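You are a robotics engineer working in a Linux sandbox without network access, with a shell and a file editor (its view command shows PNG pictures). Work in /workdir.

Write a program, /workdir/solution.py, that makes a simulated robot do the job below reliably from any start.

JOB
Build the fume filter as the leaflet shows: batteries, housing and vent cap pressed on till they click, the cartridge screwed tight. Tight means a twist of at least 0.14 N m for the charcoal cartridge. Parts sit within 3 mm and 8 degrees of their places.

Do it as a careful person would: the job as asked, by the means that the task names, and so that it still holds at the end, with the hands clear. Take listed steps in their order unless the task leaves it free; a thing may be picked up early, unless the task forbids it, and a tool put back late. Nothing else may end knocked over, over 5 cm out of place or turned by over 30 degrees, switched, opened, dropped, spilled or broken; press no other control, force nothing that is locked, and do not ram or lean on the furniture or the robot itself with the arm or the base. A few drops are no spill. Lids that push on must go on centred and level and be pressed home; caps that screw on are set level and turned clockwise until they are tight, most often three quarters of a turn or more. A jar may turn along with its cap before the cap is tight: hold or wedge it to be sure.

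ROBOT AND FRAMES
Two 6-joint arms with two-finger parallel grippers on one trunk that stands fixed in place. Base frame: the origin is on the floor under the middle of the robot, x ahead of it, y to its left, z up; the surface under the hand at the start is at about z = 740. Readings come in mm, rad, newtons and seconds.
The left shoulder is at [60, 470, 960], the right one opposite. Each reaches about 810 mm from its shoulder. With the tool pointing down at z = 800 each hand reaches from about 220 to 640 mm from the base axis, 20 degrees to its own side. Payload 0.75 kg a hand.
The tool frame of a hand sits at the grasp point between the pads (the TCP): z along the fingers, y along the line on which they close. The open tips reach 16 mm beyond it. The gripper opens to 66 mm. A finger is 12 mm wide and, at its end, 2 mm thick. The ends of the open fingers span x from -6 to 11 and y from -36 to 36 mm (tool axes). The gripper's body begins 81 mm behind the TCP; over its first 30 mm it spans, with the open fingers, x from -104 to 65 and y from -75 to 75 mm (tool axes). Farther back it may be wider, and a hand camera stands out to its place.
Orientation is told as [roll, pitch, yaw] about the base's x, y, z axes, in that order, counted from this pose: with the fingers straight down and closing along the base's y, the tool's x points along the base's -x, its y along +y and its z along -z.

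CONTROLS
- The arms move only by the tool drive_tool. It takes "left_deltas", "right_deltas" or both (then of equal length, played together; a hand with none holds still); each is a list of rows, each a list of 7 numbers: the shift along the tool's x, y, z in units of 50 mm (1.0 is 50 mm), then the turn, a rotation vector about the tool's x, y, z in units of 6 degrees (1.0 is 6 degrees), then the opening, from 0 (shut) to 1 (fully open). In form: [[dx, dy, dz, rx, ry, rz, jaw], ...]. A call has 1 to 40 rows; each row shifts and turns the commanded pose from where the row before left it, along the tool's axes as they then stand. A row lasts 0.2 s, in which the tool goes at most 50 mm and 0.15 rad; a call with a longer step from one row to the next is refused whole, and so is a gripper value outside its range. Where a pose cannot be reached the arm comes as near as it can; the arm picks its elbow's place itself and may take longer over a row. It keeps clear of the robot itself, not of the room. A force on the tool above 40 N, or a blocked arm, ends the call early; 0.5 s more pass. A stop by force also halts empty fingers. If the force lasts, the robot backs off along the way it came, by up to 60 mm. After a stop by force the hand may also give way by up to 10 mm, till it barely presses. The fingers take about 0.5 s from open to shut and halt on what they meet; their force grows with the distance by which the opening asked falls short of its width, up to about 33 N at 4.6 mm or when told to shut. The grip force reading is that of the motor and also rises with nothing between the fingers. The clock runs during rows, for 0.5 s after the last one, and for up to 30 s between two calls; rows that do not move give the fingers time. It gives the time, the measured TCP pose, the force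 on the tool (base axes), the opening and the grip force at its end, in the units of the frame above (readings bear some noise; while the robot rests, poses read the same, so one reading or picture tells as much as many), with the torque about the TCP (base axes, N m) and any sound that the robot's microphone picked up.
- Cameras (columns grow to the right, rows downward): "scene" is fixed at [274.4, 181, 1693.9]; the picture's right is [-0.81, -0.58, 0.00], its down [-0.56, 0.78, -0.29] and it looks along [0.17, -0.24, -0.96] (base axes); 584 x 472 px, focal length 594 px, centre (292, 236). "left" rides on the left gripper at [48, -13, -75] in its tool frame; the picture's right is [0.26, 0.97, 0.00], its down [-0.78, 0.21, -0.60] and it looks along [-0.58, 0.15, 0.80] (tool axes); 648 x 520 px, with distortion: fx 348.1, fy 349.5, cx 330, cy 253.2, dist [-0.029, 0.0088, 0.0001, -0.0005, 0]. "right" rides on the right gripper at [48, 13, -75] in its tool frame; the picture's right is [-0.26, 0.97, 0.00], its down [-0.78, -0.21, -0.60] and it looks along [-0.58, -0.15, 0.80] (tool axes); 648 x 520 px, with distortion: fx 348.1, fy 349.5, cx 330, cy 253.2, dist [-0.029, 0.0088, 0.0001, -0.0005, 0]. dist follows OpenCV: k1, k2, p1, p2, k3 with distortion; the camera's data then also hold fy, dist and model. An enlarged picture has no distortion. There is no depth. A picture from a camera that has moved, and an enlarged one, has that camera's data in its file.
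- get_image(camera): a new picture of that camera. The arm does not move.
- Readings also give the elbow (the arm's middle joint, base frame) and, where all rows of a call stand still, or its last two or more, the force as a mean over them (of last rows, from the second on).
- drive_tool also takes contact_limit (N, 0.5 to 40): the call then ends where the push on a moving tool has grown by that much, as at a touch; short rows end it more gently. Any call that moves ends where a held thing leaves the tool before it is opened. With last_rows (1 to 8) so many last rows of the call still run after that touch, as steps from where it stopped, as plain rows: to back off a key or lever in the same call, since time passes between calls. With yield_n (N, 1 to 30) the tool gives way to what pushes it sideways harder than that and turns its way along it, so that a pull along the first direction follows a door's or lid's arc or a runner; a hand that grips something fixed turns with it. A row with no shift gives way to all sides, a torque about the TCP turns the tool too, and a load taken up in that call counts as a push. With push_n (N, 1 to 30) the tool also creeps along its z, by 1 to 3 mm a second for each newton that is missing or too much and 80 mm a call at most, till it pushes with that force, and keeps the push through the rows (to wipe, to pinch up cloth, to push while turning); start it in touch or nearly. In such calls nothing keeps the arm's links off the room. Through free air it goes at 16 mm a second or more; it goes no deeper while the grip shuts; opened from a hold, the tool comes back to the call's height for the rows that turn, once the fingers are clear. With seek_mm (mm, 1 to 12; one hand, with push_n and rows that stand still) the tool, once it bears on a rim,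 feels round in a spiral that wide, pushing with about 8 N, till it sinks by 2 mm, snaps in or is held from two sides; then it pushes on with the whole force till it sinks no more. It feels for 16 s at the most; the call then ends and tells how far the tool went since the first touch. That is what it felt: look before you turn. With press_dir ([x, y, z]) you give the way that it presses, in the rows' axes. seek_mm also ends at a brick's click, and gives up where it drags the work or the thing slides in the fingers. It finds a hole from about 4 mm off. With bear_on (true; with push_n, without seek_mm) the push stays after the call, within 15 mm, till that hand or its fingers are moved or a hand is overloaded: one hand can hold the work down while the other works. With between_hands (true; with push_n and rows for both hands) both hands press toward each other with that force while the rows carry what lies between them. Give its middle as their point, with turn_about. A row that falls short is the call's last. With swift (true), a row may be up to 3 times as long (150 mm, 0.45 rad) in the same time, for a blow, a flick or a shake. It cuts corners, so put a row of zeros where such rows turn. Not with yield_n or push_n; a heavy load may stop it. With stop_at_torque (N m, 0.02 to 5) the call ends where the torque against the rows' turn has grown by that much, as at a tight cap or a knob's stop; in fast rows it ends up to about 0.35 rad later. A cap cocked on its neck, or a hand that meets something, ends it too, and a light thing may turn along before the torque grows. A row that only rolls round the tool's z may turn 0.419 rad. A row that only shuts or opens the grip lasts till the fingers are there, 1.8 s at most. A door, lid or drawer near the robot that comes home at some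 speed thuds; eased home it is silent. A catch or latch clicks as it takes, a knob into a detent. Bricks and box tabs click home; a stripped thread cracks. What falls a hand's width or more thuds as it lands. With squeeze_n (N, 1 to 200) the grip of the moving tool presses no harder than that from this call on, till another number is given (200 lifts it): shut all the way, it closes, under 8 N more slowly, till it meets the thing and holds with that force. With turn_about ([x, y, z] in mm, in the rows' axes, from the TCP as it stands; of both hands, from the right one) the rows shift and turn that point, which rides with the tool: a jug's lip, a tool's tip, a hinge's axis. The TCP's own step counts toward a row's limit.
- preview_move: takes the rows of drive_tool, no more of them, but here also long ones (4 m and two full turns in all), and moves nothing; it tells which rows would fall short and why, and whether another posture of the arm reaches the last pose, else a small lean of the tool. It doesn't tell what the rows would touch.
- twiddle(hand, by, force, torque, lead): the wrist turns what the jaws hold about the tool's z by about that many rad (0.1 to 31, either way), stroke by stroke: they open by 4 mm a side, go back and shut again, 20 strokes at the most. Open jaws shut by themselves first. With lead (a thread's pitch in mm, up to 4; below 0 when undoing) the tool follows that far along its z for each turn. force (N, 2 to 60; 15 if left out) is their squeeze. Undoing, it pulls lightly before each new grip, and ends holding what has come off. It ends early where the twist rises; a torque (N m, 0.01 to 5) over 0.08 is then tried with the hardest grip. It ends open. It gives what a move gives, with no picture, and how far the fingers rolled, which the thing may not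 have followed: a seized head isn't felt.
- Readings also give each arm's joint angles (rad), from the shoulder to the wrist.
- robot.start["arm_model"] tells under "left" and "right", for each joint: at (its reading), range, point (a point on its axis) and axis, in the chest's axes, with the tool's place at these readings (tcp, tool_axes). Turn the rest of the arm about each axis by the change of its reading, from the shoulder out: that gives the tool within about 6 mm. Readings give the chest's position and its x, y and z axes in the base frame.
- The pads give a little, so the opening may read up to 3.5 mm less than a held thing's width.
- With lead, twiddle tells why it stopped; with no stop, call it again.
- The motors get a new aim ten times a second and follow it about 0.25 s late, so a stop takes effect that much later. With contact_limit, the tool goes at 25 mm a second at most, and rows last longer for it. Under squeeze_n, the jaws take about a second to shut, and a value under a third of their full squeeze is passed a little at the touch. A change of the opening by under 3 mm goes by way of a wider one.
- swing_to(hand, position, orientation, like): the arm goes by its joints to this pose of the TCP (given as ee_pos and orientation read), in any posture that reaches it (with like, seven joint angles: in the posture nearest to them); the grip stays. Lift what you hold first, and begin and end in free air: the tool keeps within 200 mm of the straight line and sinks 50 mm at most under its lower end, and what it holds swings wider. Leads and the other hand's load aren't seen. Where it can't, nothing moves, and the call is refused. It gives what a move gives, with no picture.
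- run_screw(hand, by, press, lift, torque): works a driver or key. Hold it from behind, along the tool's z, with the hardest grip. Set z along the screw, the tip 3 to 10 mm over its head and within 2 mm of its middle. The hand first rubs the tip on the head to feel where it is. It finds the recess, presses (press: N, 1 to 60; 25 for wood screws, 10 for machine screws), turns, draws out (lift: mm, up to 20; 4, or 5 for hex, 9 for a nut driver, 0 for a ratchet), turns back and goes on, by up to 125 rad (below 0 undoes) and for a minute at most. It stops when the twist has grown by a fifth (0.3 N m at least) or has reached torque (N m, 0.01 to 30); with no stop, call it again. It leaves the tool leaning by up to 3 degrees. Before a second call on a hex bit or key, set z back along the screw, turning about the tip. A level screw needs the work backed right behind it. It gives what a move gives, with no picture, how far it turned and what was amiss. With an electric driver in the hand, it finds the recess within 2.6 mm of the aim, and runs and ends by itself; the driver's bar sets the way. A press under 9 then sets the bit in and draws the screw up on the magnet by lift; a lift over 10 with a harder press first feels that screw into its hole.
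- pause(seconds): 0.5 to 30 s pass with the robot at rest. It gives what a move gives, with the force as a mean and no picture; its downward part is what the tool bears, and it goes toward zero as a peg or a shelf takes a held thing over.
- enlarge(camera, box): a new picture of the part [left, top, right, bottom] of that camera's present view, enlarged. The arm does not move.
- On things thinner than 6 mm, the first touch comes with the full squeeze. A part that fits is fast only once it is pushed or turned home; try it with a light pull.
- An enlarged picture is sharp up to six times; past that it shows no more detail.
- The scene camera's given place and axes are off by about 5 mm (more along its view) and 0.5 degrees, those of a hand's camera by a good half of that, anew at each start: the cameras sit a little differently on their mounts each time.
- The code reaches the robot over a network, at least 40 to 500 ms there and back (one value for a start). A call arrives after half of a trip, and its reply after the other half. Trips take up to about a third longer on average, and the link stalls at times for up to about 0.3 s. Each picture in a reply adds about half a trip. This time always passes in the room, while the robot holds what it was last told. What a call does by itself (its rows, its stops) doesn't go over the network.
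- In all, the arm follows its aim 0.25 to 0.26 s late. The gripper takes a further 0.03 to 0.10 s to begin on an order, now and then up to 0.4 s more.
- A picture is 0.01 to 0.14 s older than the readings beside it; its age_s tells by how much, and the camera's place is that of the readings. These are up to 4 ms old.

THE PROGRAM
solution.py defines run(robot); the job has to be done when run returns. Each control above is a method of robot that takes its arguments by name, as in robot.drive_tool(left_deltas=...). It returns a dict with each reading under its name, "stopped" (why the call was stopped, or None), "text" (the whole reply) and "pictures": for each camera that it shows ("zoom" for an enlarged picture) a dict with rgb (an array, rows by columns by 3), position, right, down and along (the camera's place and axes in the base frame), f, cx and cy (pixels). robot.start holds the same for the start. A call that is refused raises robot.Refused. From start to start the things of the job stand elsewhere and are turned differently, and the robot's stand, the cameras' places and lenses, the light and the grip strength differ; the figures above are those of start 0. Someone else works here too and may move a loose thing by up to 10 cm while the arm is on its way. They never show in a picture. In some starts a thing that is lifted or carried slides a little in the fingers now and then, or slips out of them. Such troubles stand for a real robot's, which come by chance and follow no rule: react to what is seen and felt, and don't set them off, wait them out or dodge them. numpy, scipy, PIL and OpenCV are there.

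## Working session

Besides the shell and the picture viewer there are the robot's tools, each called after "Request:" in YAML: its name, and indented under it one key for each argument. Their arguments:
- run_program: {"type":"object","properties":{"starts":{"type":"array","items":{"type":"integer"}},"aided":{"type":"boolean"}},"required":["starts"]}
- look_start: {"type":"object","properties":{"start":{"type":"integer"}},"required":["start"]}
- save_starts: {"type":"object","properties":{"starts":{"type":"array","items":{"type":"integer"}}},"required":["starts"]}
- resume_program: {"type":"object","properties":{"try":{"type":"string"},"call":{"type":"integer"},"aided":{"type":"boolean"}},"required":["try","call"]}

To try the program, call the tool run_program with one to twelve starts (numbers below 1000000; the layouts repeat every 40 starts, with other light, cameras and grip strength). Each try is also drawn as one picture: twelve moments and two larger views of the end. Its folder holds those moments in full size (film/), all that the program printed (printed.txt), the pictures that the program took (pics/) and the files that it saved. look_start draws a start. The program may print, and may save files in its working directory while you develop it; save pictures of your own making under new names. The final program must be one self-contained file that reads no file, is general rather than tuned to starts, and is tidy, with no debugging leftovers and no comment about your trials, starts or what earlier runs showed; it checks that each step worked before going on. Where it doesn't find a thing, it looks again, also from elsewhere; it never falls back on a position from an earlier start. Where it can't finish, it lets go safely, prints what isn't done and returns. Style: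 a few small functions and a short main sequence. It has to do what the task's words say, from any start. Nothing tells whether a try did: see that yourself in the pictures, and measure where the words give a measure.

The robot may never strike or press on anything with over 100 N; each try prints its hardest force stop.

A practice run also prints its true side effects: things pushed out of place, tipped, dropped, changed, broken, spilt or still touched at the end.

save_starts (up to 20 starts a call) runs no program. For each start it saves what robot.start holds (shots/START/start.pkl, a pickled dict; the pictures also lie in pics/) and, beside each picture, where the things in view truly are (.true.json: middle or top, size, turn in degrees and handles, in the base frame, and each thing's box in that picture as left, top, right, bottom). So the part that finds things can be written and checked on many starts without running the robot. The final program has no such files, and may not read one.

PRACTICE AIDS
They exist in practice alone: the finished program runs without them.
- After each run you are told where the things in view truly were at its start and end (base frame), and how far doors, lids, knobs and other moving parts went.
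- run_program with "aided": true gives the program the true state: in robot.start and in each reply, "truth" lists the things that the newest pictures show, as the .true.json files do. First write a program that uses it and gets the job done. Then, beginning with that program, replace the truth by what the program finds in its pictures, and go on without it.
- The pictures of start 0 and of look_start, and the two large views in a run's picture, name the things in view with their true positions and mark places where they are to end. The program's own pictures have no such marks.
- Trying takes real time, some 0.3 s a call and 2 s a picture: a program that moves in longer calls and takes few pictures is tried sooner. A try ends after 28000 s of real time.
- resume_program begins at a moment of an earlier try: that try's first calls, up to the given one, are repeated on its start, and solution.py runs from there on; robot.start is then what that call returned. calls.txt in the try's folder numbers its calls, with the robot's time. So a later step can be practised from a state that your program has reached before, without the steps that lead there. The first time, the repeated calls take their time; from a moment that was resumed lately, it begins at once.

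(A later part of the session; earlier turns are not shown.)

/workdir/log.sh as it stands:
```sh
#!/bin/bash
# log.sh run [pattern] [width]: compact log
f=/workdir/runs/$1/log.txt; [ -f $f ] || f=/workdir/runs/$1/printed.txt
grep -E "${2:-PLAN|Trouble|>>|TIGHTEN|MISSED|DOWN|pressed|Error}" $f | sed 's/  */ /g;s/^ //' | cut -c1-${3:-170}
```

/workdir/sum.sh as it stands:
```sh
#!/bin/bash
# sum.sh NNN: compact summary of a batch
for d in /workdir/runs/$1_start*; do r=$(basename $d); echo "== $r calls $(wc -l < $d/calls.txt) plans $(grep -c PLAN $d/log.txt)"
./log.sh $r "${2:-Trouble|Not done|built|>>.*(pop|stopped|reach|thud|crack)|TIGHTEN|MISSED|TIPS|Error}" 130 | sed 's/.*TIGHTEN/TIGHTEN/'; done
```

Request:
run_program:
  starts: [6,7,8,9,11,12,14,15,16,17,18,19]
  aided: true

```text
start 6: the program ran to its end; ended at 847 s after 418 calls; force stops 0; side effects: none; picture: runs/030_start6/film.png
truly, at the start (base frame, mm): filter chassis middle [389.0, 25.0, 750.0], turned 3.0 degrees; filter fan middle [525.0, 80.0, 750.0], turned 37.0 degrees; dust filter middle [374.0, 204.0, 750.0], turned -128.0 degrees; battery pack middle [450.0, -179.0, 751.0], turned 152.0 degrees; battery pack middle [531.0, -21.0, 751.0], turned 67.0 degrees; filter housing middle [549.0, 215.0, 760.0], turned -111.0 degrees; charcoal cartridge middle [339.0, -145.0, 768.0], turned 31.0 degrees; vent cap middle [443.0, -103.0, 752.0], turned -98.0 degrees; locating cone middle [338.0, 337.0, 748.0], turned 90.0 degrees; pouring gate middle [430.0, 353.0, 749.0], turned -70.0 degrees; locating cone middle [350.0, 391.0, 748.0], turned 90.0 degrees; printed tram middle [438.0, 425.0, 751.0], turned -98.0 degrees; locating cone middle [338.0, 445.0, 748.0],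 turned 90.0 degrees; parting bed middle [533.0, 405.0, 751.0], turned -87.0 degrees; filter leaflet middle [757.0, 46.0, 873.0], turned -83.0 degrees
truly, at the end (base frame, mm): filter chassis middle [389.0, 25.0, 750.0], turned 3.0 degrees; filter fan middle [389.0, 26.0, 761.0], turned 3.0 degrees; dust filter middle [374.0, 204.0, 750.0], turned -128.0 degrees; battery pack middle [434.0, 28.0, 762.0], turned 3.0 degrees; battery pack middle [344.0, 23.0, 762.0], turned 3.0 degrees; filter housing middle [485.0, 137.0, 768.0], turned -34.0 degrees; charcoal cartridge middle [339.0, -145.0, 768.0], turned 31.0 degrees; vent cap middle [443.0, -103.0, 752.0], turned -98.0 degrees; locating cone middle [338.0, 445.0, 748.0], turned 90.0 degrees; locating cone middle [350.0, 391.0, 748.0], turned 90.0 degrees; locating cone middle [338.0, 337.0, 748.0], turned 90.0 degrees; printed tram middle [438.0, 425.0, 751.0], turned -98.0 degrees; pouring gate middle [430.0, 353.0, 749.0], turned -70.0 degrees; scrap tray middle [496.0, -555.0, 753.0], turned 0.0 degrees; parting bed middle [533.0, 405.0, 751.0], turned -87.0 degrees; long mould wall middle [411.0, 805.0, 773.0], turned -90.0 degrees
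Trouble: the fan is not in the hand
Trouble: the fan is not in the hand
Trouble: the housing is not in the hand
Trouble: the housing is not in the hand
Trouble: the housing is not in the hand
Trouble: the housing is not in the hand
Trouble: the housing is not in the hand
Trouble: the housing is not in the hand
Trouble: the housing is not in the hand
Trouble: the housing is not in the hand
Trouble: the housing is not in the hand
Trouble: the housing is not in the hand
Trouble: the housing is not where it was
Trouble: not found: housing
Not done: mounting the housing; mounting the cartridge; mounting the dust filter; mounting the vent cap

start 7: the program ran to its end; ended at 665 s after 353 calls; force stops 0; side effects: none; picture: runs/030_start7/film.png
truly, at the start (base frame, mm): filter chassis middle [430.0, -38.0, 750.0], turned 106.0 degrees; filter fan middle [442.0, -212.0, 750.0], turned 40.0 degrees; dust filter middle [463.0, 168.0, 750.0], turned -141.0 degrees; battery pack middle [537.0, -207.0, 751.0], turned 29.0 degrees; battery pack middle [319.0, -96.0, 751.0], turned -125.0 degrees; filter housing middle [583.0, 104.0, 760.0], turned 41.0 degrees; charcoal cartridge middle [551.0, -13.0, 768.0], turned 31.0 degrees; vent cap middle [564.0, -123.0, 752.0], turned 21.0 degrees; locating cone middle [388.0, 237.0, 748.0], turned 90.0 degrees; locating cone middle [400.0, 291.0, 748.0], turned 90.0 degrees; pouring gate middle [480.0, 253.0, 749.0], turned -70.0 degrees; locating cone middle [388.0, 345.0, 748.0], turned 90.0 degrees; printed tram middle [488.0, 325.0, 751.0], turned -98.0 degrees; parting bed middle [583.0, 305.0, 751.0], turned -87.0 degrees
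truly, at the end (base frame, mm): filter chassis middle [431.0, -38.0, 750.0], turned 105.0 degrees; dust filter middle [431.0, -37.0, 843.0], turned -128.0 degrees; filter housing middle [431.0, -38.0, 771.0], turned 105.0 degrees; charcoal cartridge middle [431.0, -38.0, 812.0], turned -118.0 degrees; vent cap middle [431.0, -38.0, 846.0], turned 60.0 degrees; locating cone middle [388.0, 345.0, 748.0], turned 90.0 degrees; locating cone middle [400.0, 291.0, 748.0], turned 90.0 degrees; printed tram middle [488.0, 325.0, 751.0], turned -98.0 degrees; locating cone middle [388.0, 237.0, 748.0], turned 90.0 degrees; pouring gate middle [480.0, 253.0, 749.0], turned -70.0 degrees; scrap tray middle [546.0, -655.0, 753.0], turned 0.0 degrees; parting bed middle [583.0, 305.0, 751.0], turned -87.0 degrees
The fume filter is built.

start 8: the program ran to its end; ended at 634 s after 309 calls; force stops 0; side effects: none; picture: runs/030_start8/film.png
truly, at the start (base frame, mm): filter chassis middle [411.0, -21.0, 750.0], turned -97.0 degrees; filter fan middle [437.0, -166.0, 750.0], turned 81.0 degrees; dust filter middle [397.0, 111.0, 750.0], turned -49.0 degrees; battery pack middle [535.0, -72.0, 751.0], turned 170.0 degrees; battery pack middle [388.0, -248.0, 751.0], turned -179.0 degrees; filter housing middle [565.0, 125.0, 760.0], turned 78.0 degrees; charcoal cartridge middle [559.0, -203.0, 768.0], turned 79.0 degrees; vent cap middle [296.0, -33.0, 752.0], turned -15.0 degrees; locating cone middle [338.0, 287.0, 748.0], turned 90.0 degrees; pouring gate middle [430.0, 303.0, 749.0], turned -70.0 degrees; locating cone middle [350.0, 341.0, 748.0], turned 90.0 degrees; scrap tray middle [496.0, -605.0, 753.0], turned 0.0 degrees;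 printed tram middle [438.0, 375.0, 751.0], turned -98.0 degrees; locating cone middle [338.0, 395.0, 748.0], turned 90.0 degrees; parting bed middle [533.0, 355.0, 751.0], turned -87.0 degrees; filter leaflet middle [733.0, -29.0, 873.0], turned -87.0 degrees
truly, at the end (base frame, mm): filter chassis middle [381.0, -53.0, 750.0], turned -99.0 degrees; dust filter middle [381.0, -54.0, 843.0], turned -39.0 degrees; filter housing middle [381.0, -53.0, 771.0], turned 81.0 degrees; charcoal cartridge middle [381.0, -53.0, 812.0], turned 40.0 degrees; vent cap middle [381.0, -53.0, 846.0], turned 80.0 degrees; locating cone middle [338.0, 395.0, 748.0], turned 90.0 degrees; locating cone middle [350.0, 341.0, 748.0], turned 90.0 degrees; printed tram middle [438.0, 375.0, 751.0], turned -98.0 degrees; locating cone middle [338.0, 287.0, 748.0], turned 90.0 degrees; pouring gate middle [430.0, 303.0, 749.0], turned -70.0 degrees; scrap tray middle [496.0, -605.0, 753.0], turned 0.0 degrees; parting bed middle [533.0, 355.0, 751.0], turned -87.0 degrees; thumb nut middle [436.0, -815.0, 794.0], turned -90.0 degrees
The fume filter is built.

start 9: the program ran to its end; ended at 1105 s after 537 calls; force stops 0; side effects: none; picture: runs/030_start9/film.png
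truly, at the start (base frame, mm): filter chassis middle [341.0, 7.0, 750.0], turned -2.0 degrees; filter fan middle [492.0, 234.0, 750.0], turned -162.0 degrees; dust filter middle [399.0, 208.0, 750.0], turned -4.0 degrees; battery pack middle [539.0, -87.0, 751.0], turned 111.0 degrees; battery pack middle [461.0, -114.0, 751.0], turned 88.0 degrees; filter housing middle [499.0, 62.0, 760.0], turned 65.0 degrees; charcoal cartridge middle [341.0, -166.0, 768.0], turned 64.0 degrees; vent cap middle [528.0, -245.0, 752.0], turned -54.0 degrees; locating cone middle [338.0, 287.0, 748.0], turned 90.0 degrees; pouring gate middle [430.0, 303.0, 749.0], turned -70.0 degrees; locating cone middle [350.0, 341.0, 748.0], turned 90.0 degrees; printed tram middle [438.0, 375.0, 751.0], turned -98.0 degrees; locating cone middle [338.0, 395.0, 748.0], turned 90.0 degrees; parting bed middle [533.0, 355.0, 751.0], turned -87.0 degrees; filter leaflet middle [751.0, 71.0, 873.0], turned -91.0 degrees
truly, at the end (base frame, mm): filter chassis middle [340.0, 7.0, 750.0], turned -3.0 degrees; filter housing middle [340.0, 7.0, 771.0], turned 177.0 degrees; charcoal cartridge middle [340.0, 7.0, 812.0], turned 83.0 degrees; vent cap middle [340.0, 7.0, 846.0], turned -3.0 degrees; locating cone middle [338.0, 395.0, 748.0], turned 90.0 degrees; locating cone middle [350.0, 341.0, 748.0], turned 90.0 degrees; printed tram middle [438.0, 375.0, 751.0], turned -98.0 degrees; locating cone middle [338.0, 287.0, 748.0], turned 90.0 degrees; pouring gate middle [430.0, 303.0, 749.0], turned -70.0 degrees; scrap tray middle [496.0, -605.0, 753.0], turned 0.0 degrees; parting bed middle [533.0, 355.0, 751.0], turned -87.0 degrees; slotted block middle [388.0, 755.0, 749.0], turned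 -90.0 degrees; long mould wall middle [457.0, 755.0, 773.0], turned -90.0 degrees
Trouble: the chassis is not where it was
Trouble: the chassis is not where it was
Trouble: the chassis is not where it was
Trouble: the chassis is not where it was
Trouble: the chassis is not where it was
Trouble: the chassis is not where it was
Trouble: the chassis is not where it was
The fume filter is built.

start 11: the program ran to its end; ended at 337 s after 124 calls; force stops 0; side effects: none; picture: runs/030_start11/film.png
truly, at the start (base frame, mm): filter chassis middle [475.0, -57.0, 750.0], turned 87.0 degrees; filter fan middle [317.0, 146.0, 750.0], turned 102.0 degrees; dust filter middle [382.0, 259.0, 750.0], turned 69.0 degrees; battery pack middle [425.0, 111.0, 751.0], turned 179.0 degrees; battery pack middle [456.0, -183.0, 751.0], turned 15.0 degrees; filter housing middle [499.0, 139.0, 760.0], turned -78.0 degrees; charcoal cartridge middle [351.0, -56.0, 768.0], turned -53.0 degrees; vent cap middle [361.0, -180.0, 752.0], turned 116.0 degrees; pouring gate middle [380.0, 353.0, 749.0], turned -70.0 degrees; locating cone middle [288.0, 337.0, 748.0], turned 90.0 degrees; locating cone middle [300.0, 391.0, 748.0], turned 90.0 degrees; printed tram middle [388.0, 425.0, 751.0], turned -98.0 degrees; parting bed middle [483.0, 405.0, 751.0], turned -87.0 degrees; filter leaflet middle [691.0, 22.0, 873.0], turned -101.0 degrees; locating cone middle [288.0, 445.0, 748.0], turned 90.0 degrees
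truly, at the end (base frame, mm): filter chassis middle [434.0, -61.0, 750.0], turned 86.0 degrees; filter fan middle [300.0, 44.0, 750.0], turned -23.0 degrees; dust filter middle [382.0, 259.0, 750.0], turned 69.0 degrees; battery pack middle [425.0, 111.0, 751.0], turned 179.0 degrees; battery pack middle [456.0, -183.0, 751.0], turned 15.0 degrees; filter housing middle [499.0, 139.0, 760.0], turned -78.0 degrees; charcoal cartridge middle [351.0, -56.0, 768.0], turned -53.0 degrees; vent cap middle [361.0, -180.0, 752.0], turned 116.0 degrees; locating cone middle [288.0, 445.0, 748.0], turned 90.0 degrees; locating cone middle [300.0, 391.0, 748.0], turned 90.0 degrees; printed tram middle [388.0, 425.0, 751.0], turned -98.0 degrees; locating cone middle [288.0, 337.0, 748.0], turned 90.0 degrees; pouring gate middle [380.0, 353.0, 749.0], turned -70.0 degrees; scrap tray middle [446.0, -555.0, 753.0], turned 0.0 degrees; parting bed middle [483.0, 405.0, 751.0], turned -87.0 degrees; thumb nut middle [386.0, -765.0, 794.0], turned -90.0 degrees
Trouble: the fan is not in the hand
Trouble: the left arm fell short: stopped in row 9 (left hand): the held thing left the tool; the commanded pose is now the measured one
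Trouble: not found: fan
Trouble: not found: fan
Trouble: not found: fan
Trouble: not found: fan
Trouble: not found: fan
Trouble: not found: fan
Trouble: not found: fan
Trouble: not found: fan
Trouble: not found: fan
Trouble: not found: fan
Trouble: not found: fan
Not done: mounting the fan; mounting the battery; mounting the battery; mounting the housing; mounting the cartridge; mounting the dust filter; mounting the vent cap

start 12: the program ran to its end; ended at 2084 s after 1263 calls; force stops 7, the hardest at 41 N; side effects: none; picture: runs/030_start12/film.png
truly, at the start (base frame, mm): filter chassis middle [495.0, -88.0, 750.0], turned -163.0 degrees; filter fan middle [441.0, 157.0, 750.0], turned 101.0 degrees; dust filter middle [295.0, 66.0, 750.0], turned -106.0 degrees; battery pack middle [356.0, -127.0, 751.0], turned -15.0 degrees; battery pack middle [534.0, 14.0, 751.0], turned 9.0 degrees; filter housing middle [575.0, 155.0, 760.0], turned 85.0 degrees; charcoal cartridge middle [370.0, 95.0, 768.0], turned 71.0 degrees; vent cap middle [303.0, -201.0, 752.0], turned -83.0 degrees; locating cone middle [338.0, 287.0, 748.0], turned 90.0 degrees; pouring gate middle [430.0, 303.0, 749.0], turned -70.0 degrees; locating cone middle [350.0, 341.0, 748.0], turned 90.0 degrees; printed tram middle [438.0, 375.0, 751.0], turned -98.0 degrees; locating cone middle [338.0, 395.0, 748.0], turned 90.0 degrees; parting bed middle [533.0, 355.0, 751.0], turned -87.0 degrees; filter leaflet middle [748.0, 17.0, 873.0], turned -87.0 degrees
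truly, at the end (base frame, mm): filter chassis middle [490.0, -189.0, 750.0], turned -165.0 degrees; filter housing middle [490.0, -190.0, 771.0], turned 15.0 degrees; charcoal cartridge middle [490.0, -190.0, 812.0], turned 17.0 degrees; vent cap middle [490.0, -190.0, 846.0], turned -98.0 degrees; locating cone middle [338.0, 395.0, 748.0], turned 90.0 degrees; locating cone middle [350.0, 341.0, 748.0], turned 90.0 degrees; printed tram middle [438.0, 375.0, 751.0], turned -98.0 degrees; locating cone middle [338.0, 287.0, 748.0], turned 90.0 degrees; pouring gate middle [430.0, 303.0, 749.0], turned -70.0 degrees; scrap tray middle [496.0, -605.0, 753.0], turned 0.0 degrees; parting bed middle [533.0, 355.0, 751.0], turned -87.0 degrees
Trouble: the chassis is not where it was
Trouble: the housing does not go in
Trouble: the housing does not go in
Not done: pressing the parts home

start 14: the program ran to its end; ended at 595 s after 242 calls; force stops 0; side effects: none; picture: runs/030_start14/film.png
truly, at the start (base frame, mm): filter chassis middle [382.0, 24.0, 750.0], turned -177.0 degrees; filter fan middle [541.0, -62.0, 750.0], turned -71.0 degrees; dust filter middle [370.0, 118.0, 750.0], turned -10.0 degrees; battery pack middle [412.0, -78.0, 751.0], turned 23.0 degrees; battery pack middle [286.0, -201.0, 751.0], turned 60.0 degrees; filter housing middle [477.0, 174.0, 760.0], turned 73.0 degrees; charcoal cartridge middle [516.0, -161.0, 768.0], turned -149.0 degrees; vent cap middle [370.0, -154.0, 752.0], turned 121.0 degrees; locating cone middle [338.0, 287.0, 748.0], turned 90.0 degrees; pouring gate middle [430.0, 303.0, 749.0], turned -70.0 degrees; locating cone middle [350.0, 341.0, 748.0], turned 90.0 degrees; printed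 tram middle [438.0, 375.0, 751.0], turned -98.0 degrees; locating cone middle [338.0, 395.0, 748.0], turned 90.0 degrees; parting bed middle [533.0, 355.0, 751.0], turned -87.0 degrees
truly, at the end (base frame, mm): filter chassis middle [381.0, 24.0, 750.0], turned -176.0 degrees; dust filter middle [370.0, 118.0, 750.0], turned -10.0 degrees; filter housing middle [381.0, 24.0, 771.0], turned -176.0 degrees; charcoal cartridge middle [222.0, 154.0, 765.0], turned -61.0 degrees; vent cap middle [370.0, -154.0, 752.0], turned 121.0 degrees; locating cone middle [338.0, 395.0, 748.0], turned 90.0 degrees; locating cone middle [350.0, 341.0, 748.0], turned 90.0 degrees; printed tram middle [438.0, 375.0, 751.0], turned -98.0 degrees; locating cone middle [338.0, 287.0, 748.0], turned 90.0 degrees; pouring gate middle [430.0, 303.0, 749.0], turned -70.0 degrees; scrap tray middle [496.0, -605.0, 753.0], turned 0.0 degrees; parting bed middle [533.0, 355.0, 751.0], turned -87.0 degrees
Trouble: the cartridge is not where it was
Trouble: the left arm fell short: stopped in row 6 (left hand): the held thing left the tool; the commanded pose is now the measured one
Trouble: not found: cartridge
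Trouble: not found: cartridge
Trouble: not found: cartridge
Trouble: not found: cartridge
Trouble: not found: cartridge
Trouble: not found: cartridge
Trouble: not found: cartridge
Trouble: not found: cartridge
Trouble: not found: cartridge
Trouble: not found: cartridge
Trouble: not found: cartridge
Not done: mounting the cartridge; mounting the dust filter; mounting the vent cap

start 15: the program ran to its end; ended at 830 s after 403 calls; force stops 0; side effects: none; picture: runs/030_start15/film.png
truly, at the start (base frame, mm): filter chassis middle [488.0, 9.0, 750.0], turned -11.0 degrees; filter fan middle [378.0, 201.0, 750.0], turned 72.0 degrees; dust filter middle [360.0, 119.0, 750.0], turned 96.0 degrees; battery pack middle [294.0, 18.0, 751.0], turned -110.0 degrees; battery pack middle [350.0, -66.0, 751.0], turned 118.0 degrees; filter housing middle [504.0, 230.0, 760.0], turned 40.0 degrees; charcoal cartridge middle [526.0, -139.0, 768.0], turned -71.0 degrees; vent cap middle [509.0, 107.0, 752.0], turned -114.0 degrees; locating cone middle [338.0, 387.0, 748.0], turned 90.0 degrees; pouring gate middle [430.0, 403.0, 749.0], turned -70.0 degrees; locating cone middle [350.0, 441.0, 748.0], turned 90.0 degrees
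truly, at the end (base frame, mm): filter chassis middle [422.0, 38.0, 750.0], turned -10.0 degrees; filter housing middle [422.0, 38.0, 771.0], turned -10.0 degrees; charcoal cartridge middle [422.0, 38.0, 812.0], turned -76.0 degrees; vent cap middle [422.0, 38.0, 846.0], turned -100.0 degrees; locating cone middle [338.0, 495.0, 748.0], turned 90.0 degrees; locating cone middle [350.0, 441.0, 748.0], turned 90.0 degrees; locating cone middle [338.0, 387.0, 748.0], turned 90.0 degrees; printed tram middle [438.0, 475.0, 751.0], turned -98.0 degrees; pouring gate middle [430.0, 403.0, 749.0], turned -70.0 degrees; scrap tray middle [496.0, -505.0, 753.0], turned 0.0 degrees; parting bed middle [533.0, 455.0, 751.0], turned -87.0 degrees; vat wall middle [436.0, -805.0, 780.0], turned -90.0 degrees; seal frame middle [436.0, -805.0, 762.0], turned -90.0 degrees; new film middle [436.0, -805.0, 753.0], turned -90.0 degrees; vat foot middle [436.0, -805.0, 765.0], turned -90.0 degrees
Trouble: the battery is not where it was
The fume filter is built.

start 16: the program ran to its end; ended at 819 s after 432 calls; force stops 0; side effects: none; picture: runs/030_start16/film.png
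truly, at the start (base frame, mm): filter chassis middle [519.0, 30.0, 750.0], turned 162.0 degrees; filter fan middle [281.0, 134.0, 750.0], turned -135.0 degrees; dust filter middle [455.0, 128.0, 750.0], turned -47.0 degrees; battery pack middle [285.0, -6.0, 751.0], turned -57.0 degrees; battery pack middle [385.0, 117.0, 751.0], turned -145.0 degrees; filter housing middle [532.0, 213.0, 760.0], turned -85.0 degrees; charcoal cartridge middle [269.0, -80.0, 768.0], turned 149.0 degrees; vent cap middle [428.0, -68.0, 752.0], turned 0.0 degrees; locating cone middle [338.0, 387.0, 748.0], turned 90.0 degrees; pouring gate middle [430.0, 403.0, 749.0], turned -70.0 degrees; locating cone middle [350.0, 441.0, 748.0], turned 90.0 degrees; printed tram middle [438.0, 475.0, 751.0], turned -98.0 degrees
truly, at the end (base frame, mm): filter chassis middle [413.0, 61.0, 750.0], turned 163.0 degrees; filter housing middle [413.0, 61.0, 771.0], turned -17.0 degrees; charcoal cartridge middle [413.0, 61.0, 812.0], turned 177.0 degrees; vent cap middle [413.0, 61.0, 846.0], turned -17.0 degrees; locating cone middle [338.0, 495.0, 748.0], turned 90.0 degrees; locating cone middle [350.0, 441.0, 748.0], turned 90.0 degrees; locating cone middle [338.0, 387.0, 748.0], turned 90.0 degrees; printed tram middle [438.0, 475.0, 751.0], turned -98.0 degrees; pouring gate middle [430.0, 403.0, 749.0], turned -70.0 degrees; scrap tray middle [496.0, -505.0, 753.0], turned 0.0 degrees; parting bed middle [533.0, 455.0, 751.0], turned -87.0 degrees; vat wall middle [436.0, -805.0, 780.0], turned -90.0 degrees; seal frame middle [436.0, -805.0, 762.0], turned -90.0 degrees; new film middle [436.0, -805.0, 753.0], turned -90.0 degrees; vat foot middle [436.0, -805.0, 765.0], turned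 -90.0 degrees; long mould wall middle [411.0, 855.0, 773.0], turned -90.0 degrees
Trouble: the fan is not where it was
The fume filter is built.

start 17: the program ran to its end; ended at 736 s after 410 calls; force stops 0; side effects: none; picture: runs/030_start17/film.png
truly, at the start (base frame, mm): filter chassis middle [446.0, -118.0, 750.0], turned 9.0 degrees; filter fan middle [322.0, 156.0, 750.0], turned -75.0 degrees; dust filter middle [521.0, 199.0, 750.0], turned 98.0 degrees; battery pack middle [310.0, -134.0, 751.0], turned -118.0 degrees; battery pack middle [294.0, -32.0, 751.0], turned 75.0 degrees; filter housing middle [512.0, 50.0, 760.0], turned 91.0 degrees; charcoal cartridge middle [406.0, 96.0, 768.0], turned 8.0 degrees; vent cap middle [409.0, -235.0, 752.0], turned -149.0 degrees; locating cone middle [338.0, 287.0, 748.0], turned 90.0 degrees; pouring gate middle [430.0, 303.0, 749.0], turned -70.0 degrees; locating cone middle [350.0, 341.0, 748.0], turned 90.0 degrees; printed tram middle [438.0, 375.0, 751.0], turned -98.0 degrees; locating cone middle [338.0, 395.0, 748.0], turned 90.0 degrees; parting bed middle [533.0, 355.0, 751.0], turned -87.0 degrees; filter leaflet middle [730.0, 25.0, 873.0], turned -92.0 degrees
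truly, at the end (base frame, mm): filter chassis middle [446.0, -118.0, 750.0], turned 6.0 degrees; dust filter middle [445.0, -119.0, 843.0], turned 36.0 degrees; filter housing middle [446.0, -118.0, 771.0], turned 6.0 degrees; charcoal cartridge middle [446.0, -118.0, 812.0], turned -33.0 degrees; vent cap middle [446.0, -118.0, 846.0], turned -107.0 degrees; locating cone middle [338.0, 395.0, 748.0], turned 90.0 degrees; locating cone middle [350.0, 341.0, 748.0], turned 90.0 degrees; printed tram middle [438.0, 375.0, 751.0], turned -98.0 degrees; locating cone middle [338.0, 287.0, 748.0], turned 90.0 degrees; pouring gate middle [430.0, 303.0, 749.0], turned -70.0 degrees; scrap tray middle [496.0, -605.0, 753.0], turned 0.0 degrees; parting bed middle [533.0, 355.0, 751.0], turned -87.0 degrees
Trouble: the cartridge is not where it was
The fume filter is built.

start 18: the program ran to its end; ended at 800 s after 470 calls; force stops 0; side effects: none; picture: runs/030_start18/film.png
truly, at the start (base frame, mm): filter chassis middle [484.0, 69.0, 750.0], turned 133.0 degrees; filter fan middle [320.0, 1.0, 750.0], turned -68.0 degrees; dust filter middle [485.0, 224.0, 750.0], turned 64.0 degrees; battery pack middle [513.0, -57.0, 751.0], turned 14.0 degrees; battery pack middle [461.0, -137.0, 751.0], turned 5.0 degrees; filter housing middle [352.0, 310.0, 760.0], turned 171.0 degrees; charcoal cartridge middle [328.0, 156.0, 768.0], turned -54.0 degrees; vent cap middle [446.0, -71.0, 752.0], turned -82.0 degrees; pouring gate middle [430.0, 403.0, 749.0], turned -70.0 degrees; locating cone middle [338.0, 387.0, 748.0], turned 90.0 degrees; printed tram middle [438.0, 475.0, 751.0], turned -98.0 degrees; locating cone middle [350.0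, 441.0, 748.0], turned 90.0 degrees; parting bed middle [533.0, 455.0, 751.0], turned -87.0 degrees; locating cone middle [338.0, 495.0, 748.0], turned 90.0 degrees; filter leaflet middle [738.0, 131.0, 873.0], turned -83.0 degrees
truly, at the end (base frame, mm): filter chassis middle [458.0, 125.0, 750.0], turned 126.0 degrees; filter housing middle [458.0, 125.0, 771.0], turned 126.0 degrees; charcoal cartridge middle [458.0, 125.0, 812.0], turned -64.0 degrees; vent cap middle [458.0, 125.0, 846.0], turned -55.0 degrees; locating cone middle [338.0, 495.0, 748.0], turned 90.0 degrees; locating cone middle [350.0, 441.0, 748.0], turned 90.0 degrees; locating cone middle [338.0, 387.0, 748.0], turned 90.0 degrees; printed tram middle [438.0, 475.0, 751.0], turned -98.0 degrees; pouring gate middle [430.0, 403.0, 749.0], turned -70.0 degrees; scrap tray middle [496.0, -505.0, 753.0], turned 0.0 degrees; parting bed middle [533.0, 455.0, 751.0], turned -87.0 degrees; vat wall middle [436.0, -805.0, 780.0], turned -90.0 degrees; seal frame middle [436.0, -805.0, 762.0], turned -90.0 degrees; new film middle [436.0, -805.0, 753.0], turned -90.0 degrees; vat foot middle [436.0, -805.0, 765.0], turned -90.0 degrees
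The fume filter is built.

start 19: the program ran to its end; ended at 630 s after 348 calls; force stops 0; side effects: none; picture: runs/030_start19/film.png
truly, at the start (base frame, mm): filter chassis middle [435.0, -7.0, 750.0], turned -78.0 degrees; filter fan middle [289.0, 238.0, 750.0], turned -22.0 degrees; dust filter middle [318.0, 90.0, 750.0], turned 173.0 degrees; battery pack middle [412.0, 223.0, 751.0], turned -37.0 degrees; battery pack middle [557.0, -140.0, 751.0], turned -111.0 degrees; filter housing middle [468.0, 150.0, 760.0], turned -177.0 degrees; charcoal cartridge middle [481.0, 307.0, 768.0], turned -18.0 degrees; vent cap middle [309.0, 22.0, 752.0], turned -29.0 degrees; locating cone middle [338.0, 387.0, 748.0], turned 90.0 degrees
truly, at the end (base frame, mm): filter chassis middle [404.0, -75.0, 750.0], turned -77.0 degrees; filter housing middle [404.0, -75.0, 771.0], turned 103.0 degrees; charcoal cartridge middle [404.0, -75.0, 812.0], turned -70.0 degrees; vent cap middle [404.0, -75.0, 846.0], turned -77.0 degrees; scrap tray middle [496.0, -505.0, 753.0], turned 0.0 degrees; pouring gate middle [430.0, 403.0, 749.0], turned -70.0 degrees; thumb nut middle [436.0, -715.0, 794.0], turned -90.0 degrees; parting bed middle [533.0, 455.0, 751.0], turned -87.0 degrees; vat wall middle [436.0, -805.0, 780.0], turned -90.0 degrees; seal frame middle [436.0, -805.0, 762.0], turned -90.0 degrees; new film middle [436.0, -805.0, 753.0], turned -90.0 degrees; vat foot middle [436.0, -805.0, 765.0], turned -90.0 degrees
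The fume filter is built.
```

```bash
cd /workdir && ./sum.sh 030 ">>.*(pop|stopped|reach|thud|crack)|TIGHTEN|MISSED|TIPS|Error" | uniq -c | sed 's/^ *1 //' | cut -c1-140 | awk '/^==/{n=0} {n++; if(n<=9) print}'
```

```text
== 030_start11 calls 124 plans 2
>> 87.0 left ['stopped in row 9 (left hand): the held thing left the tool; the commanded pose is now the measured one']
== 030_start12 calls 1263 plans 14
     14 MISSED
>> 919.5 right ['heard: pop']
TIPS [-3.0, -1.8, 3.3] True
TIGHTEN ['0.46', '0.60'] [3.6, 1.9, 11.9] 48.1
>> 1113.2 right ["right hand out of reach, approached as far as the arm can: row 1 (row 1: the arm can't take that pose from this 
>> 1234.6 right ['heard: pop']
TIPS [2.2, 0.9, 7.9] True
TIPS [-4.0, -2.6, 5.8] True
== 030_start14 calls 242 plans 7
>> 330.5 left ['stopped in row 6 (left hand): the held thing left the tool; the commanded pose is now the measured one']
== 030_start15 calls 403 plans 10
      3 MISSED
>> 458.2 left ['heard: pop']
TIPS [1.3, -2.0, 3.6] True
TIGHTEN ['0.46', '0.47'] [-9.5, 10.7, 7.6] 49.0
TIPS [5.3, -5.8, 9.4] True
== 030_start16 calls 432 plans 11
>> 429.4 left ['heard: pop']
TIPS [2.6, -1.5, 3.5] True
0.04 0.04 0.08 0.08 >> 552.1 left ['heard: pop']
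TIPS [-3.0, 1.8, 6.1] True
TIGHTEN ['0.42', '0.54'] [0.3, -1.1, 10.5] 48.3
TIPS [2.1, -4.7, 11.9] True
== 030_start17 calls 410 plans 12
MISSED
TIGHTEN ['0.43', '0.48'] [-1.8, -1.4, 9.2] 48.9
TIPS [2.6, 0.4, 4.0] True
== 030_start18 calls 470 plans 10
      6 MISSED
>> 485.1 left ['heard: pop']
TIPS [2.9, -3.6, 3.5] False
TIGHTEN ['0.37', '0.44'] [-8.5, 5.9, 10.8] 48.1
TIPS [0.8, -0.8, 4.4] True
== 030_start19 calls 348 plans 9
TIGHTEN ['0.36', '0.56'] [-4.6, -7.9, 11.8] 48.4
TIPS [2.0, 1.2, 5.5] True
== 030_start6 calls 418 plans 16
== 030_start7 calls 353 plans 9
TIGHTEN ['0.36', '0.54'] [-1.2, -1.2, 8.2] 48.2
TIPS [1.9, 2.2, 7.8] True
== 030_start8 calls 309 plans 8
TIGHTEN ['0.47', '0.63'] [3.0, 3.2, 11.4] 48.7
TIPS [2.1, 2.8, 7.4] True
== 030_start9 calls 537 plans 15
      4 MISSED
TIGHTEN ['0.37', '0.37'] [-4.2, -8.3, 8.1] 48.0
TIPS [0.6, -2.2, 7.2] True
```

```bash
cd /workdir && ./log.sh 030_start6 "PLAN|Trouble|>>|held|gripped|TRUTH" 170 | cut -c1-150 | head -60
```

```text
TRUTH 3 chas 389,25,0 y3; fan 525,80,0 y37; dust 374,204,0 y-128; batt 450,-179,0 y152; batt 531,-21,0 y67; hous 549,215,0 y-111; cart 339,-145,0 y31;
PLAN fan 2.0L16/40(1.0,1.3) True 3
gripped 39.0 26.0
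#4 held fan 0.33 change [-0.3 -0.0 -0.2 | -0.1 0.1 0.1] width 39.0
#5 held fan 0.34 change [-0.2 -0.0 0.0 | -0.1 0.1 0.1] width 39.0
#7 held fan 0.30 change [0.1 -0.1 0.0 | -0.1 0.1 0.1] width 39.0
#9 held fan 0.30 change [0.0 -0.1 -0.0 | -0.1 0.1 0.1] width 39.0
#11 held fan 0.30 change [-0.1 0.0 0.1 | -0.0 0.0 0.0] width 39.0
Trouble: the fan is not in the hand
TRUTH 27 chas 389,25,0 y3; fan 395,23,40 y5 TILT2; dust 374,204,0 y-128; batt 450,-179,0 y152; batt 531,-21,0 y67; hous 549,215,0 y-111; cart 339,-145
#12 held fan 0.31 change [-0.3 0.0 -0.2 | -0.1 0.1 0.1] width 39.0
TRUTH 38 chas 389,25,0 y3; fan 290,128,0 y32; dust 374,204,0 y-128; batt 450,-179,0 y152; batt 531,-21,0 y67; hous 549,215,0 y-111; cart 339,-145,0 y3
PLAN fan 0.8L8/40(1.9,1.2) True 38
gripped 38.9 25.9
#16 held fan 0.33 change [-0.1 0.0 -0.3 | 0.0 0.1 -0.0] width 38.9
#17 held fan 0.33 change [0.0 -0.0 -0.1 | -0.0 -0.0 -0.0] width 38.9
#19 held fan 0.31 change [0.1 0.1 -0.1 | -0.0 -0.0 -0.0] width 38.9
#21 held fan 0.29 change [-0.0 -0.1 0.0 | -0.0 0.0 0.0] width 38.9
Trouble: the fan is not in the hand
TRUTH 59 chas 389,25,0 y3; fan 389,24,28 y3 TILT1; dust 374,204,0 y-128; batt 450,-179,0 y152; batt 531,-21,0 y67; hous 549,215,0 y-111; cart 339,-145
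#22 held fan 0.31 change [-0.1 0.0 -0.4 | 0.0 0.1 -0.0] width 38.9
TRUTH 70 chas 389,25,0 y3; fan 288,126,0 y30; dust 374,204,0 y-128; batt 450,-179,0 y152; batt 531,-21,0 y67; hous 549,215,0 y-111; cart 339,-145,0 y3
PLAN fan 0.8L8/40(1.9,1.2) True 70
gripped 39.1 25.5
#26 held fan 0.31 change [-0.1 0.0 -0.3 | -0.0 0.0 0.0] width 39.1
#27 held fan 0.33 change [0.1 0.0 -0.1 | -0.0 -0.0 0.0] width 39.1
#29 held fan 0.33 change [0.1 0.1 -0.1 | -0.0 0.1 0.0] width 39.1
#31 held fan 0.32 change [-0.0 0.0 0.0 | -0.0 0.0 0.0] width 39.1
TRUTH 95 chas 389,25,0 y3; fan 389,25,11 y3; dust 374,204,0 y-128; batt 450,-179,0 y152; batt 531,-21,0 y67; hous 549,215,0 y-111; cart 339,-145,0 y31
PLAN battery 4.1R32/40(1.1,1.0) True 95
gripped 39.3 26.2
#39 held battery 0.98 change [0.2 -0.0 -0.0 | -0.0 0.1 -0.0] width 39.3
#40 held battery 0.98 change [-0.2 -0.0 -0.1 | 0.0 0.1 -0.0] width 39.3
#42 held battery 0.96 change [0.3 -0.0 -0.2 | 0.0 -0.1 0.0] width 39.3
#44 held battery 0.83 change [0.5 -0.1 -0.2 | -0.1 -0.2 0.1] width 39.3
#46 held battery 0.95 change [-0.3 0.0 0.1 | 0.0 0.1 -0.0] width 39.3
#48 held battery 0.91 change [-0.0 0.0 0.0 | -0.0 0.0 -0.0] width 39.3
#50 held battery 0.71 change [0.2 -0.0 -0.1 | -0.0 -0.1 0.0] width 39.3
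>> 239.4 right ['heard: snap']
TRUTH 129 chas 389,25,0 y3; fan 389,25,11 y3; dust 374,204,0 y-128; batt 434,27,11 y3 TILT1; batt 531,-21,0 y67; hous 549,215,0 y-111; cart 339,-145,0
PLAN battery 4.4R24/40(0.9,1.3) True 129
gripped 39.0 25.4
#55 held battery 1.00 change [0.2 -0.1 -0.1 | -0.1 -0.2 0.0] width 39.0
#56 held battery 0.92 change [0.0 -0.0 -0.1 | -0.0 -0.1 0.1] width 39.0
#58 held battery 0.90 change [0.1 -0.1 -0.0 | -0.0 -0.1 0.0] width 39.0
#60 held battery 0.91 change [0.0 -0.0 -0.0 | -0.0 -0.1 0.0] width 39.0
#62 held battery 0.90 change [0.0 -0.0 -0.0 | -0.0 -0.0 0.0] width 39.0
#64 held battery 0.83 change [-0.0 -0.0 0.0 | -0.0 0.0 0.0] width 39.0
>> 298.4 right ['heard: snap']
TRUTH 161 chas 389,25,0 y3; fan 389,26,11 y3; dust 374,204,0 y-128; batt 434,28,11 y3 TILT1; batt 344,23,11 y3 TILT1; hous 549,215,0 y-111; cart 339,-
PLAN housing 1.6L8/56(1.1,1.1) True 161
gripped 55.4 25.6
#69 held housing 0.13 change [0.1 -0.0 0.1 | 0.0 0.0 -0.0] width 55.4
Trouble: the housing is not in the hand
TRUTH 173 chas 389,25,0 y3; fan 389,26,11 y3; dust 374,204,0 y-128; batt 434,28,11 y3 TILT1; batt 344,23,11 y3 TILT1; hous 550,213,31 y-111; cart 339,
#70 held housing 0.11 change [0.1 0.0 0.1 | -0.0 0.0 0.0] width 55.4
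TRUTH 184 chas 389,25,0 y3; fan 389,26,11 y3; dust 374,204,0 y-128; batt 434,28,11 y3 TILT1; batt 344,23,11 y3 TILT1; hous 337,124,0 y0; cart 339,-145
PLAN housing 1.0L8/56(1.8,1.1) True 184
gripped 55.3 26.2
#76 held housing 0.11 change [-0.1 -0.0 -0.2 | 0.0 -0.2 -0.0] width 55.3
```

```bash
cd /workdir && cat mont.py; ls runs/030_start6 | grep -E "d0(04|05|03|67|68|69|70|76)"; python mont.py m.png 3 0.75 runs/030_start6/d003* runs/030_start6/d004* runs/030_start6/d039* runs/030_start6/d068* runs/030_start6/d069* runs/030_start6/d076*
```

```text
import sys
from PIL import Image, ImageDraw
def mont(files,out,cols=2,scale=1.0,label=True):
    ims=[Image.open(f).convert('RGB') for f in files]
    w=max(i.width for i in ims);h=max(i.height for i in ims)
    w=int(w*scale);h=int(h*scale)
    rows=(len(ims)+cols-1)//cols
    M=Image.new('RGB',(w*cols,h*rows))
    for k,i in enumerate(ims):
        i=i.resize((int(i.width*scale),int(i.height*scale)),Image.LANCZOS)
        if label: ImageDraw.Draw(i).text((3,3),'/'.join(files[k].split('/')[-3:]),fill=(255,255,0))
        M.paste(i,((k%cols)*w,(k//cols)*h))
    M.save(out)
if __name__=='__main__':
    mont(sys.argv[4:],sys.argv[1],int(sys.argv[2]),float(sys.argv[3]))
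d003_see_fan.jpg
d004_held_fan.jpg
d005_held_fan.jpg
d067_see_housing.jpg
d068_see_housing.jpg
d069_held_housing.jpg
d070_held_housing.jpg
d076_held_housing.jpg
```

View /workdir/m.png

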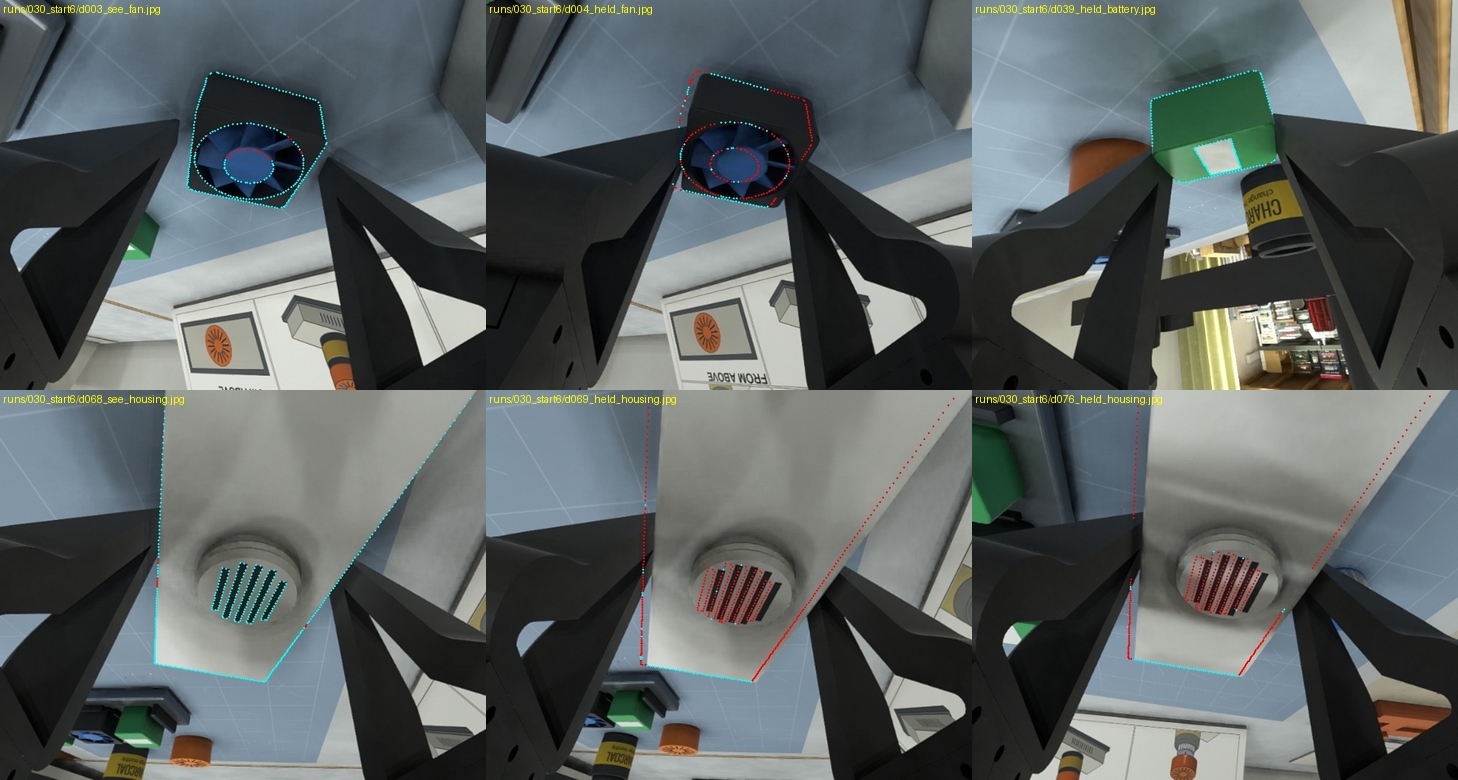

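```bash
cd /workdir && grep -H calibrated runs/029*/log.txt runs/030*/log.txt | sed 's/runs.//;s/.log.txt:calibrated//' | paste - - | cut -c1-160; ls runs/030_start6/pics | head; cat st1.py | head -30
```

```text
029_start0 left 0.95 [-5.1 -0.9 1.5 | -0.2 0.0 0.2]	029_start0 right 0.95 [-6.0 -0.9 -0.9 | -0.0 -0.1 -0.2]
029_start1 left 0.96 [-2.7 -1.3 3.8 | 0.0 -0.0 0.2]	029_start1 right 0.98 [-3.7 1.0 2.0 | 0.1 -0.0 -0.1]
029_start10 left 0.98 [0.2 -1.1 -2.3 | -0.1 0.0 0.2]	029_start10 right 0.94 [-4.5 0.1 6.0 | 0.0 0.1 -0.1]
029_start13 left 0.98 [-4.2 -0.8 -1.1 | -0.0 0.0 0.2]	029_start13 right 0.92 [1.0 -4.7 -3.7 | -0.0 0.0 -0.0]
029_start4 left 0.98 [2.0 -2.3 -1.8 | 0.0 0.0 0.1]	029_start4 right 0.99 [-0.1 -0.5 0.0 | -0.0 0.0 0.2]
029_start5 left 0.98 [-0.7 1.5 3.4 | -0.0 0.0 0.1]	029_start5 right 0.97 [-2.4 0.9 -3.8 | 0.1 0.0 -0.3]
030_start11 left 0.98 [-1.7 0.1 -0.0 | 0.0 0.0 0.1]	030_start11 right 0.96 [1.4 -2.6 -3.9 | 0.0 -0.0 0.0]
030_start12 left 0.98 [-1.8 0.3 1.8 | -0.1 -0.1 0.1]	030_start12 right 0.99 [-0.3 -0.8 -0.7 | -0.2 0.0 0.1]
030_start14 left 0.96 [0.2 0.9 -4.0 | -0.1 -0.0 0.3]	030_start14 right 0.98 [0.3 1.1 0.9 | -0.0 0.1 0.0]
030_start15 left 0.95 [-0.0 -0.2 0.1 | -0.1 -0.0 0.0]	030_start15 right 0.99 [-0.5 -3.9 1.5 | 0.1 0.0 -0.1]
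030_start16 left 0.98 [-0.6 -2.7 -1.2 | -0.1 -0.1 0.1]	030_start16 right 0.99 [0.8 0.2 -0.1 | -0.1 -0.0 0.0]
030_start17 left 0.97 [0.4 -0.8 0.9 | 0.2 0.1 -0.2]	030_start17 right 0.99 [0.9 0.5 2.4 | 0.1 -0.0 -0.2]
030_start18 left 0.99 [2.2 -0.8 2.8 | 0.0 0.0 0.0]	030_start18 right 0.97 [1.8 1.7 0.6 | 0.1 -0.1 -0.2]
030_start19 left 0.93 [-0.9 -3.4 1.2 | 0.1 -0.0 -0.1]	030_start19 right 0.99 [-0.3 -0.7 0.1 | -0.0 -0.0 0.1]
030_start6 left 0.69 [-0.2 -0.5 -3.9 | -0.1 0.0 0.1]	030_start6 right 0.99 [1.9 0.5 -0.5 | 0.0 0.1 -0.2]
030_start7 left 0.92 [-0.3 -1.1 5.1 | 0.0 -0.0 0.0]	030_start7 right 0.94 [3.4 0.9 -4.4 | 0.1 0.0 -0.3]
030_start8 left 0.98 [1.5 -5.1 -2.0 | 0.0 0.0 0.1]	030_start8 right 0.91 [1.0 -2.7 -1.0 | -0.1 -0.0 0.0]
030_start9 left 0.96 [1.7 -1.7 -3.8 | -0.1 0.0 0.2]	030_start9 right 0.98 [1.8 -3.7 -1.5 | -0.1 -0.1 0.0]
000_left.json
000_left.png
000_right.json
000_right.png
000_scene.json
000_scene.png
004_zoom.json
004_zoom.png
008_left.json
008_left.png
import sys,re,glob;sys.path.insert(0,'tmp')
from lib import *
import lib_old as old
def firsts(run):
    L=open(f'runs/{run}/printed.txt').read().splitlines();out=[];want=False
    for l in L:
        if 'PLAN' in l or 'gripped' in l: want=True
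        m=re.search(r'#(\d+) +sight (.*?) (\d\.\d\d) ',l)
        if m and want: out.append((int(m[1]),m[2],float(m[3])));want=False
    return out
SP=[12,12,12,.05,.05,.1]
def A(v,P,g,bl): return best_fit(v,P,[g]+[T for _,T in old.slide(v,P,g,70,bl,3)],g,SP,bl)
def B(v,P,g,bl): return best_fit(v,P,[g]+slide(v,P,g,70,bl,3),g,SP,bl)
def C(v,P,g,bl): return best_fit(v,P,[g]+slide(v,P,g,70,bl,3),g,SP,bl,reaches=(16,12,10,7,5,3,2,2))
def D(v,P,g,bl): return best_fit(v,P,[g]+slide(v,P,g,70,bl,7),g,SP,bl,reaches=(14,10,7,5,3,2,2))
def job(a):
    run,n,name,sc=a;v,P,T,bl=DEBUG_load(f'runs/{run}/e{n:03d}.pkl');rng=np.random.default_rng(n);res=np.zeros((4,3),int);t=np.zeros(4)
    if sc==0:
        T,sc=best_fit(v,P,[T@shift(x,y) for x in(-8,-4,0,4,8) for y in(-8,-4,0,4,8)],T,SP,bl)
    for k in range(8):
        g=untwist(np.r_[0,0,0,rng.normal(0,.015,3)])@T@untwist(rng.normal(0,[6,6,3,0,0,.02]))
        for j,f in enumerate((A,B,C,D)):
            t0=time.time();U,s=f(v,P,g,bl);t[j]+=time.time()-t0;c=np.array([[0,0,max(p.points[:,2].max() for p in P)]])
            res[j,0 if norm(apply(U,c)-apply(T,c))[0]<2.5 and s>=.5 else 1 if s<.5 else 2]+=1
    return '%s %d %s n%d %.2f '%(run[4:],n,name,len(P),sc)+' '.join('%d/%d/%d'%tuple(r) for r in res)+' t '+str(t/8)
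if __name__=='__main__':
    from multiprocessing import Pool
    J=[(r,*f) for r in sys.argv[1:] for f in firsts(r) if f[1]=='chassis']+[('028_start3',96,'chassis',0)]
    for l in Pool(2).imap(job,J): print(l,flush=True)
```

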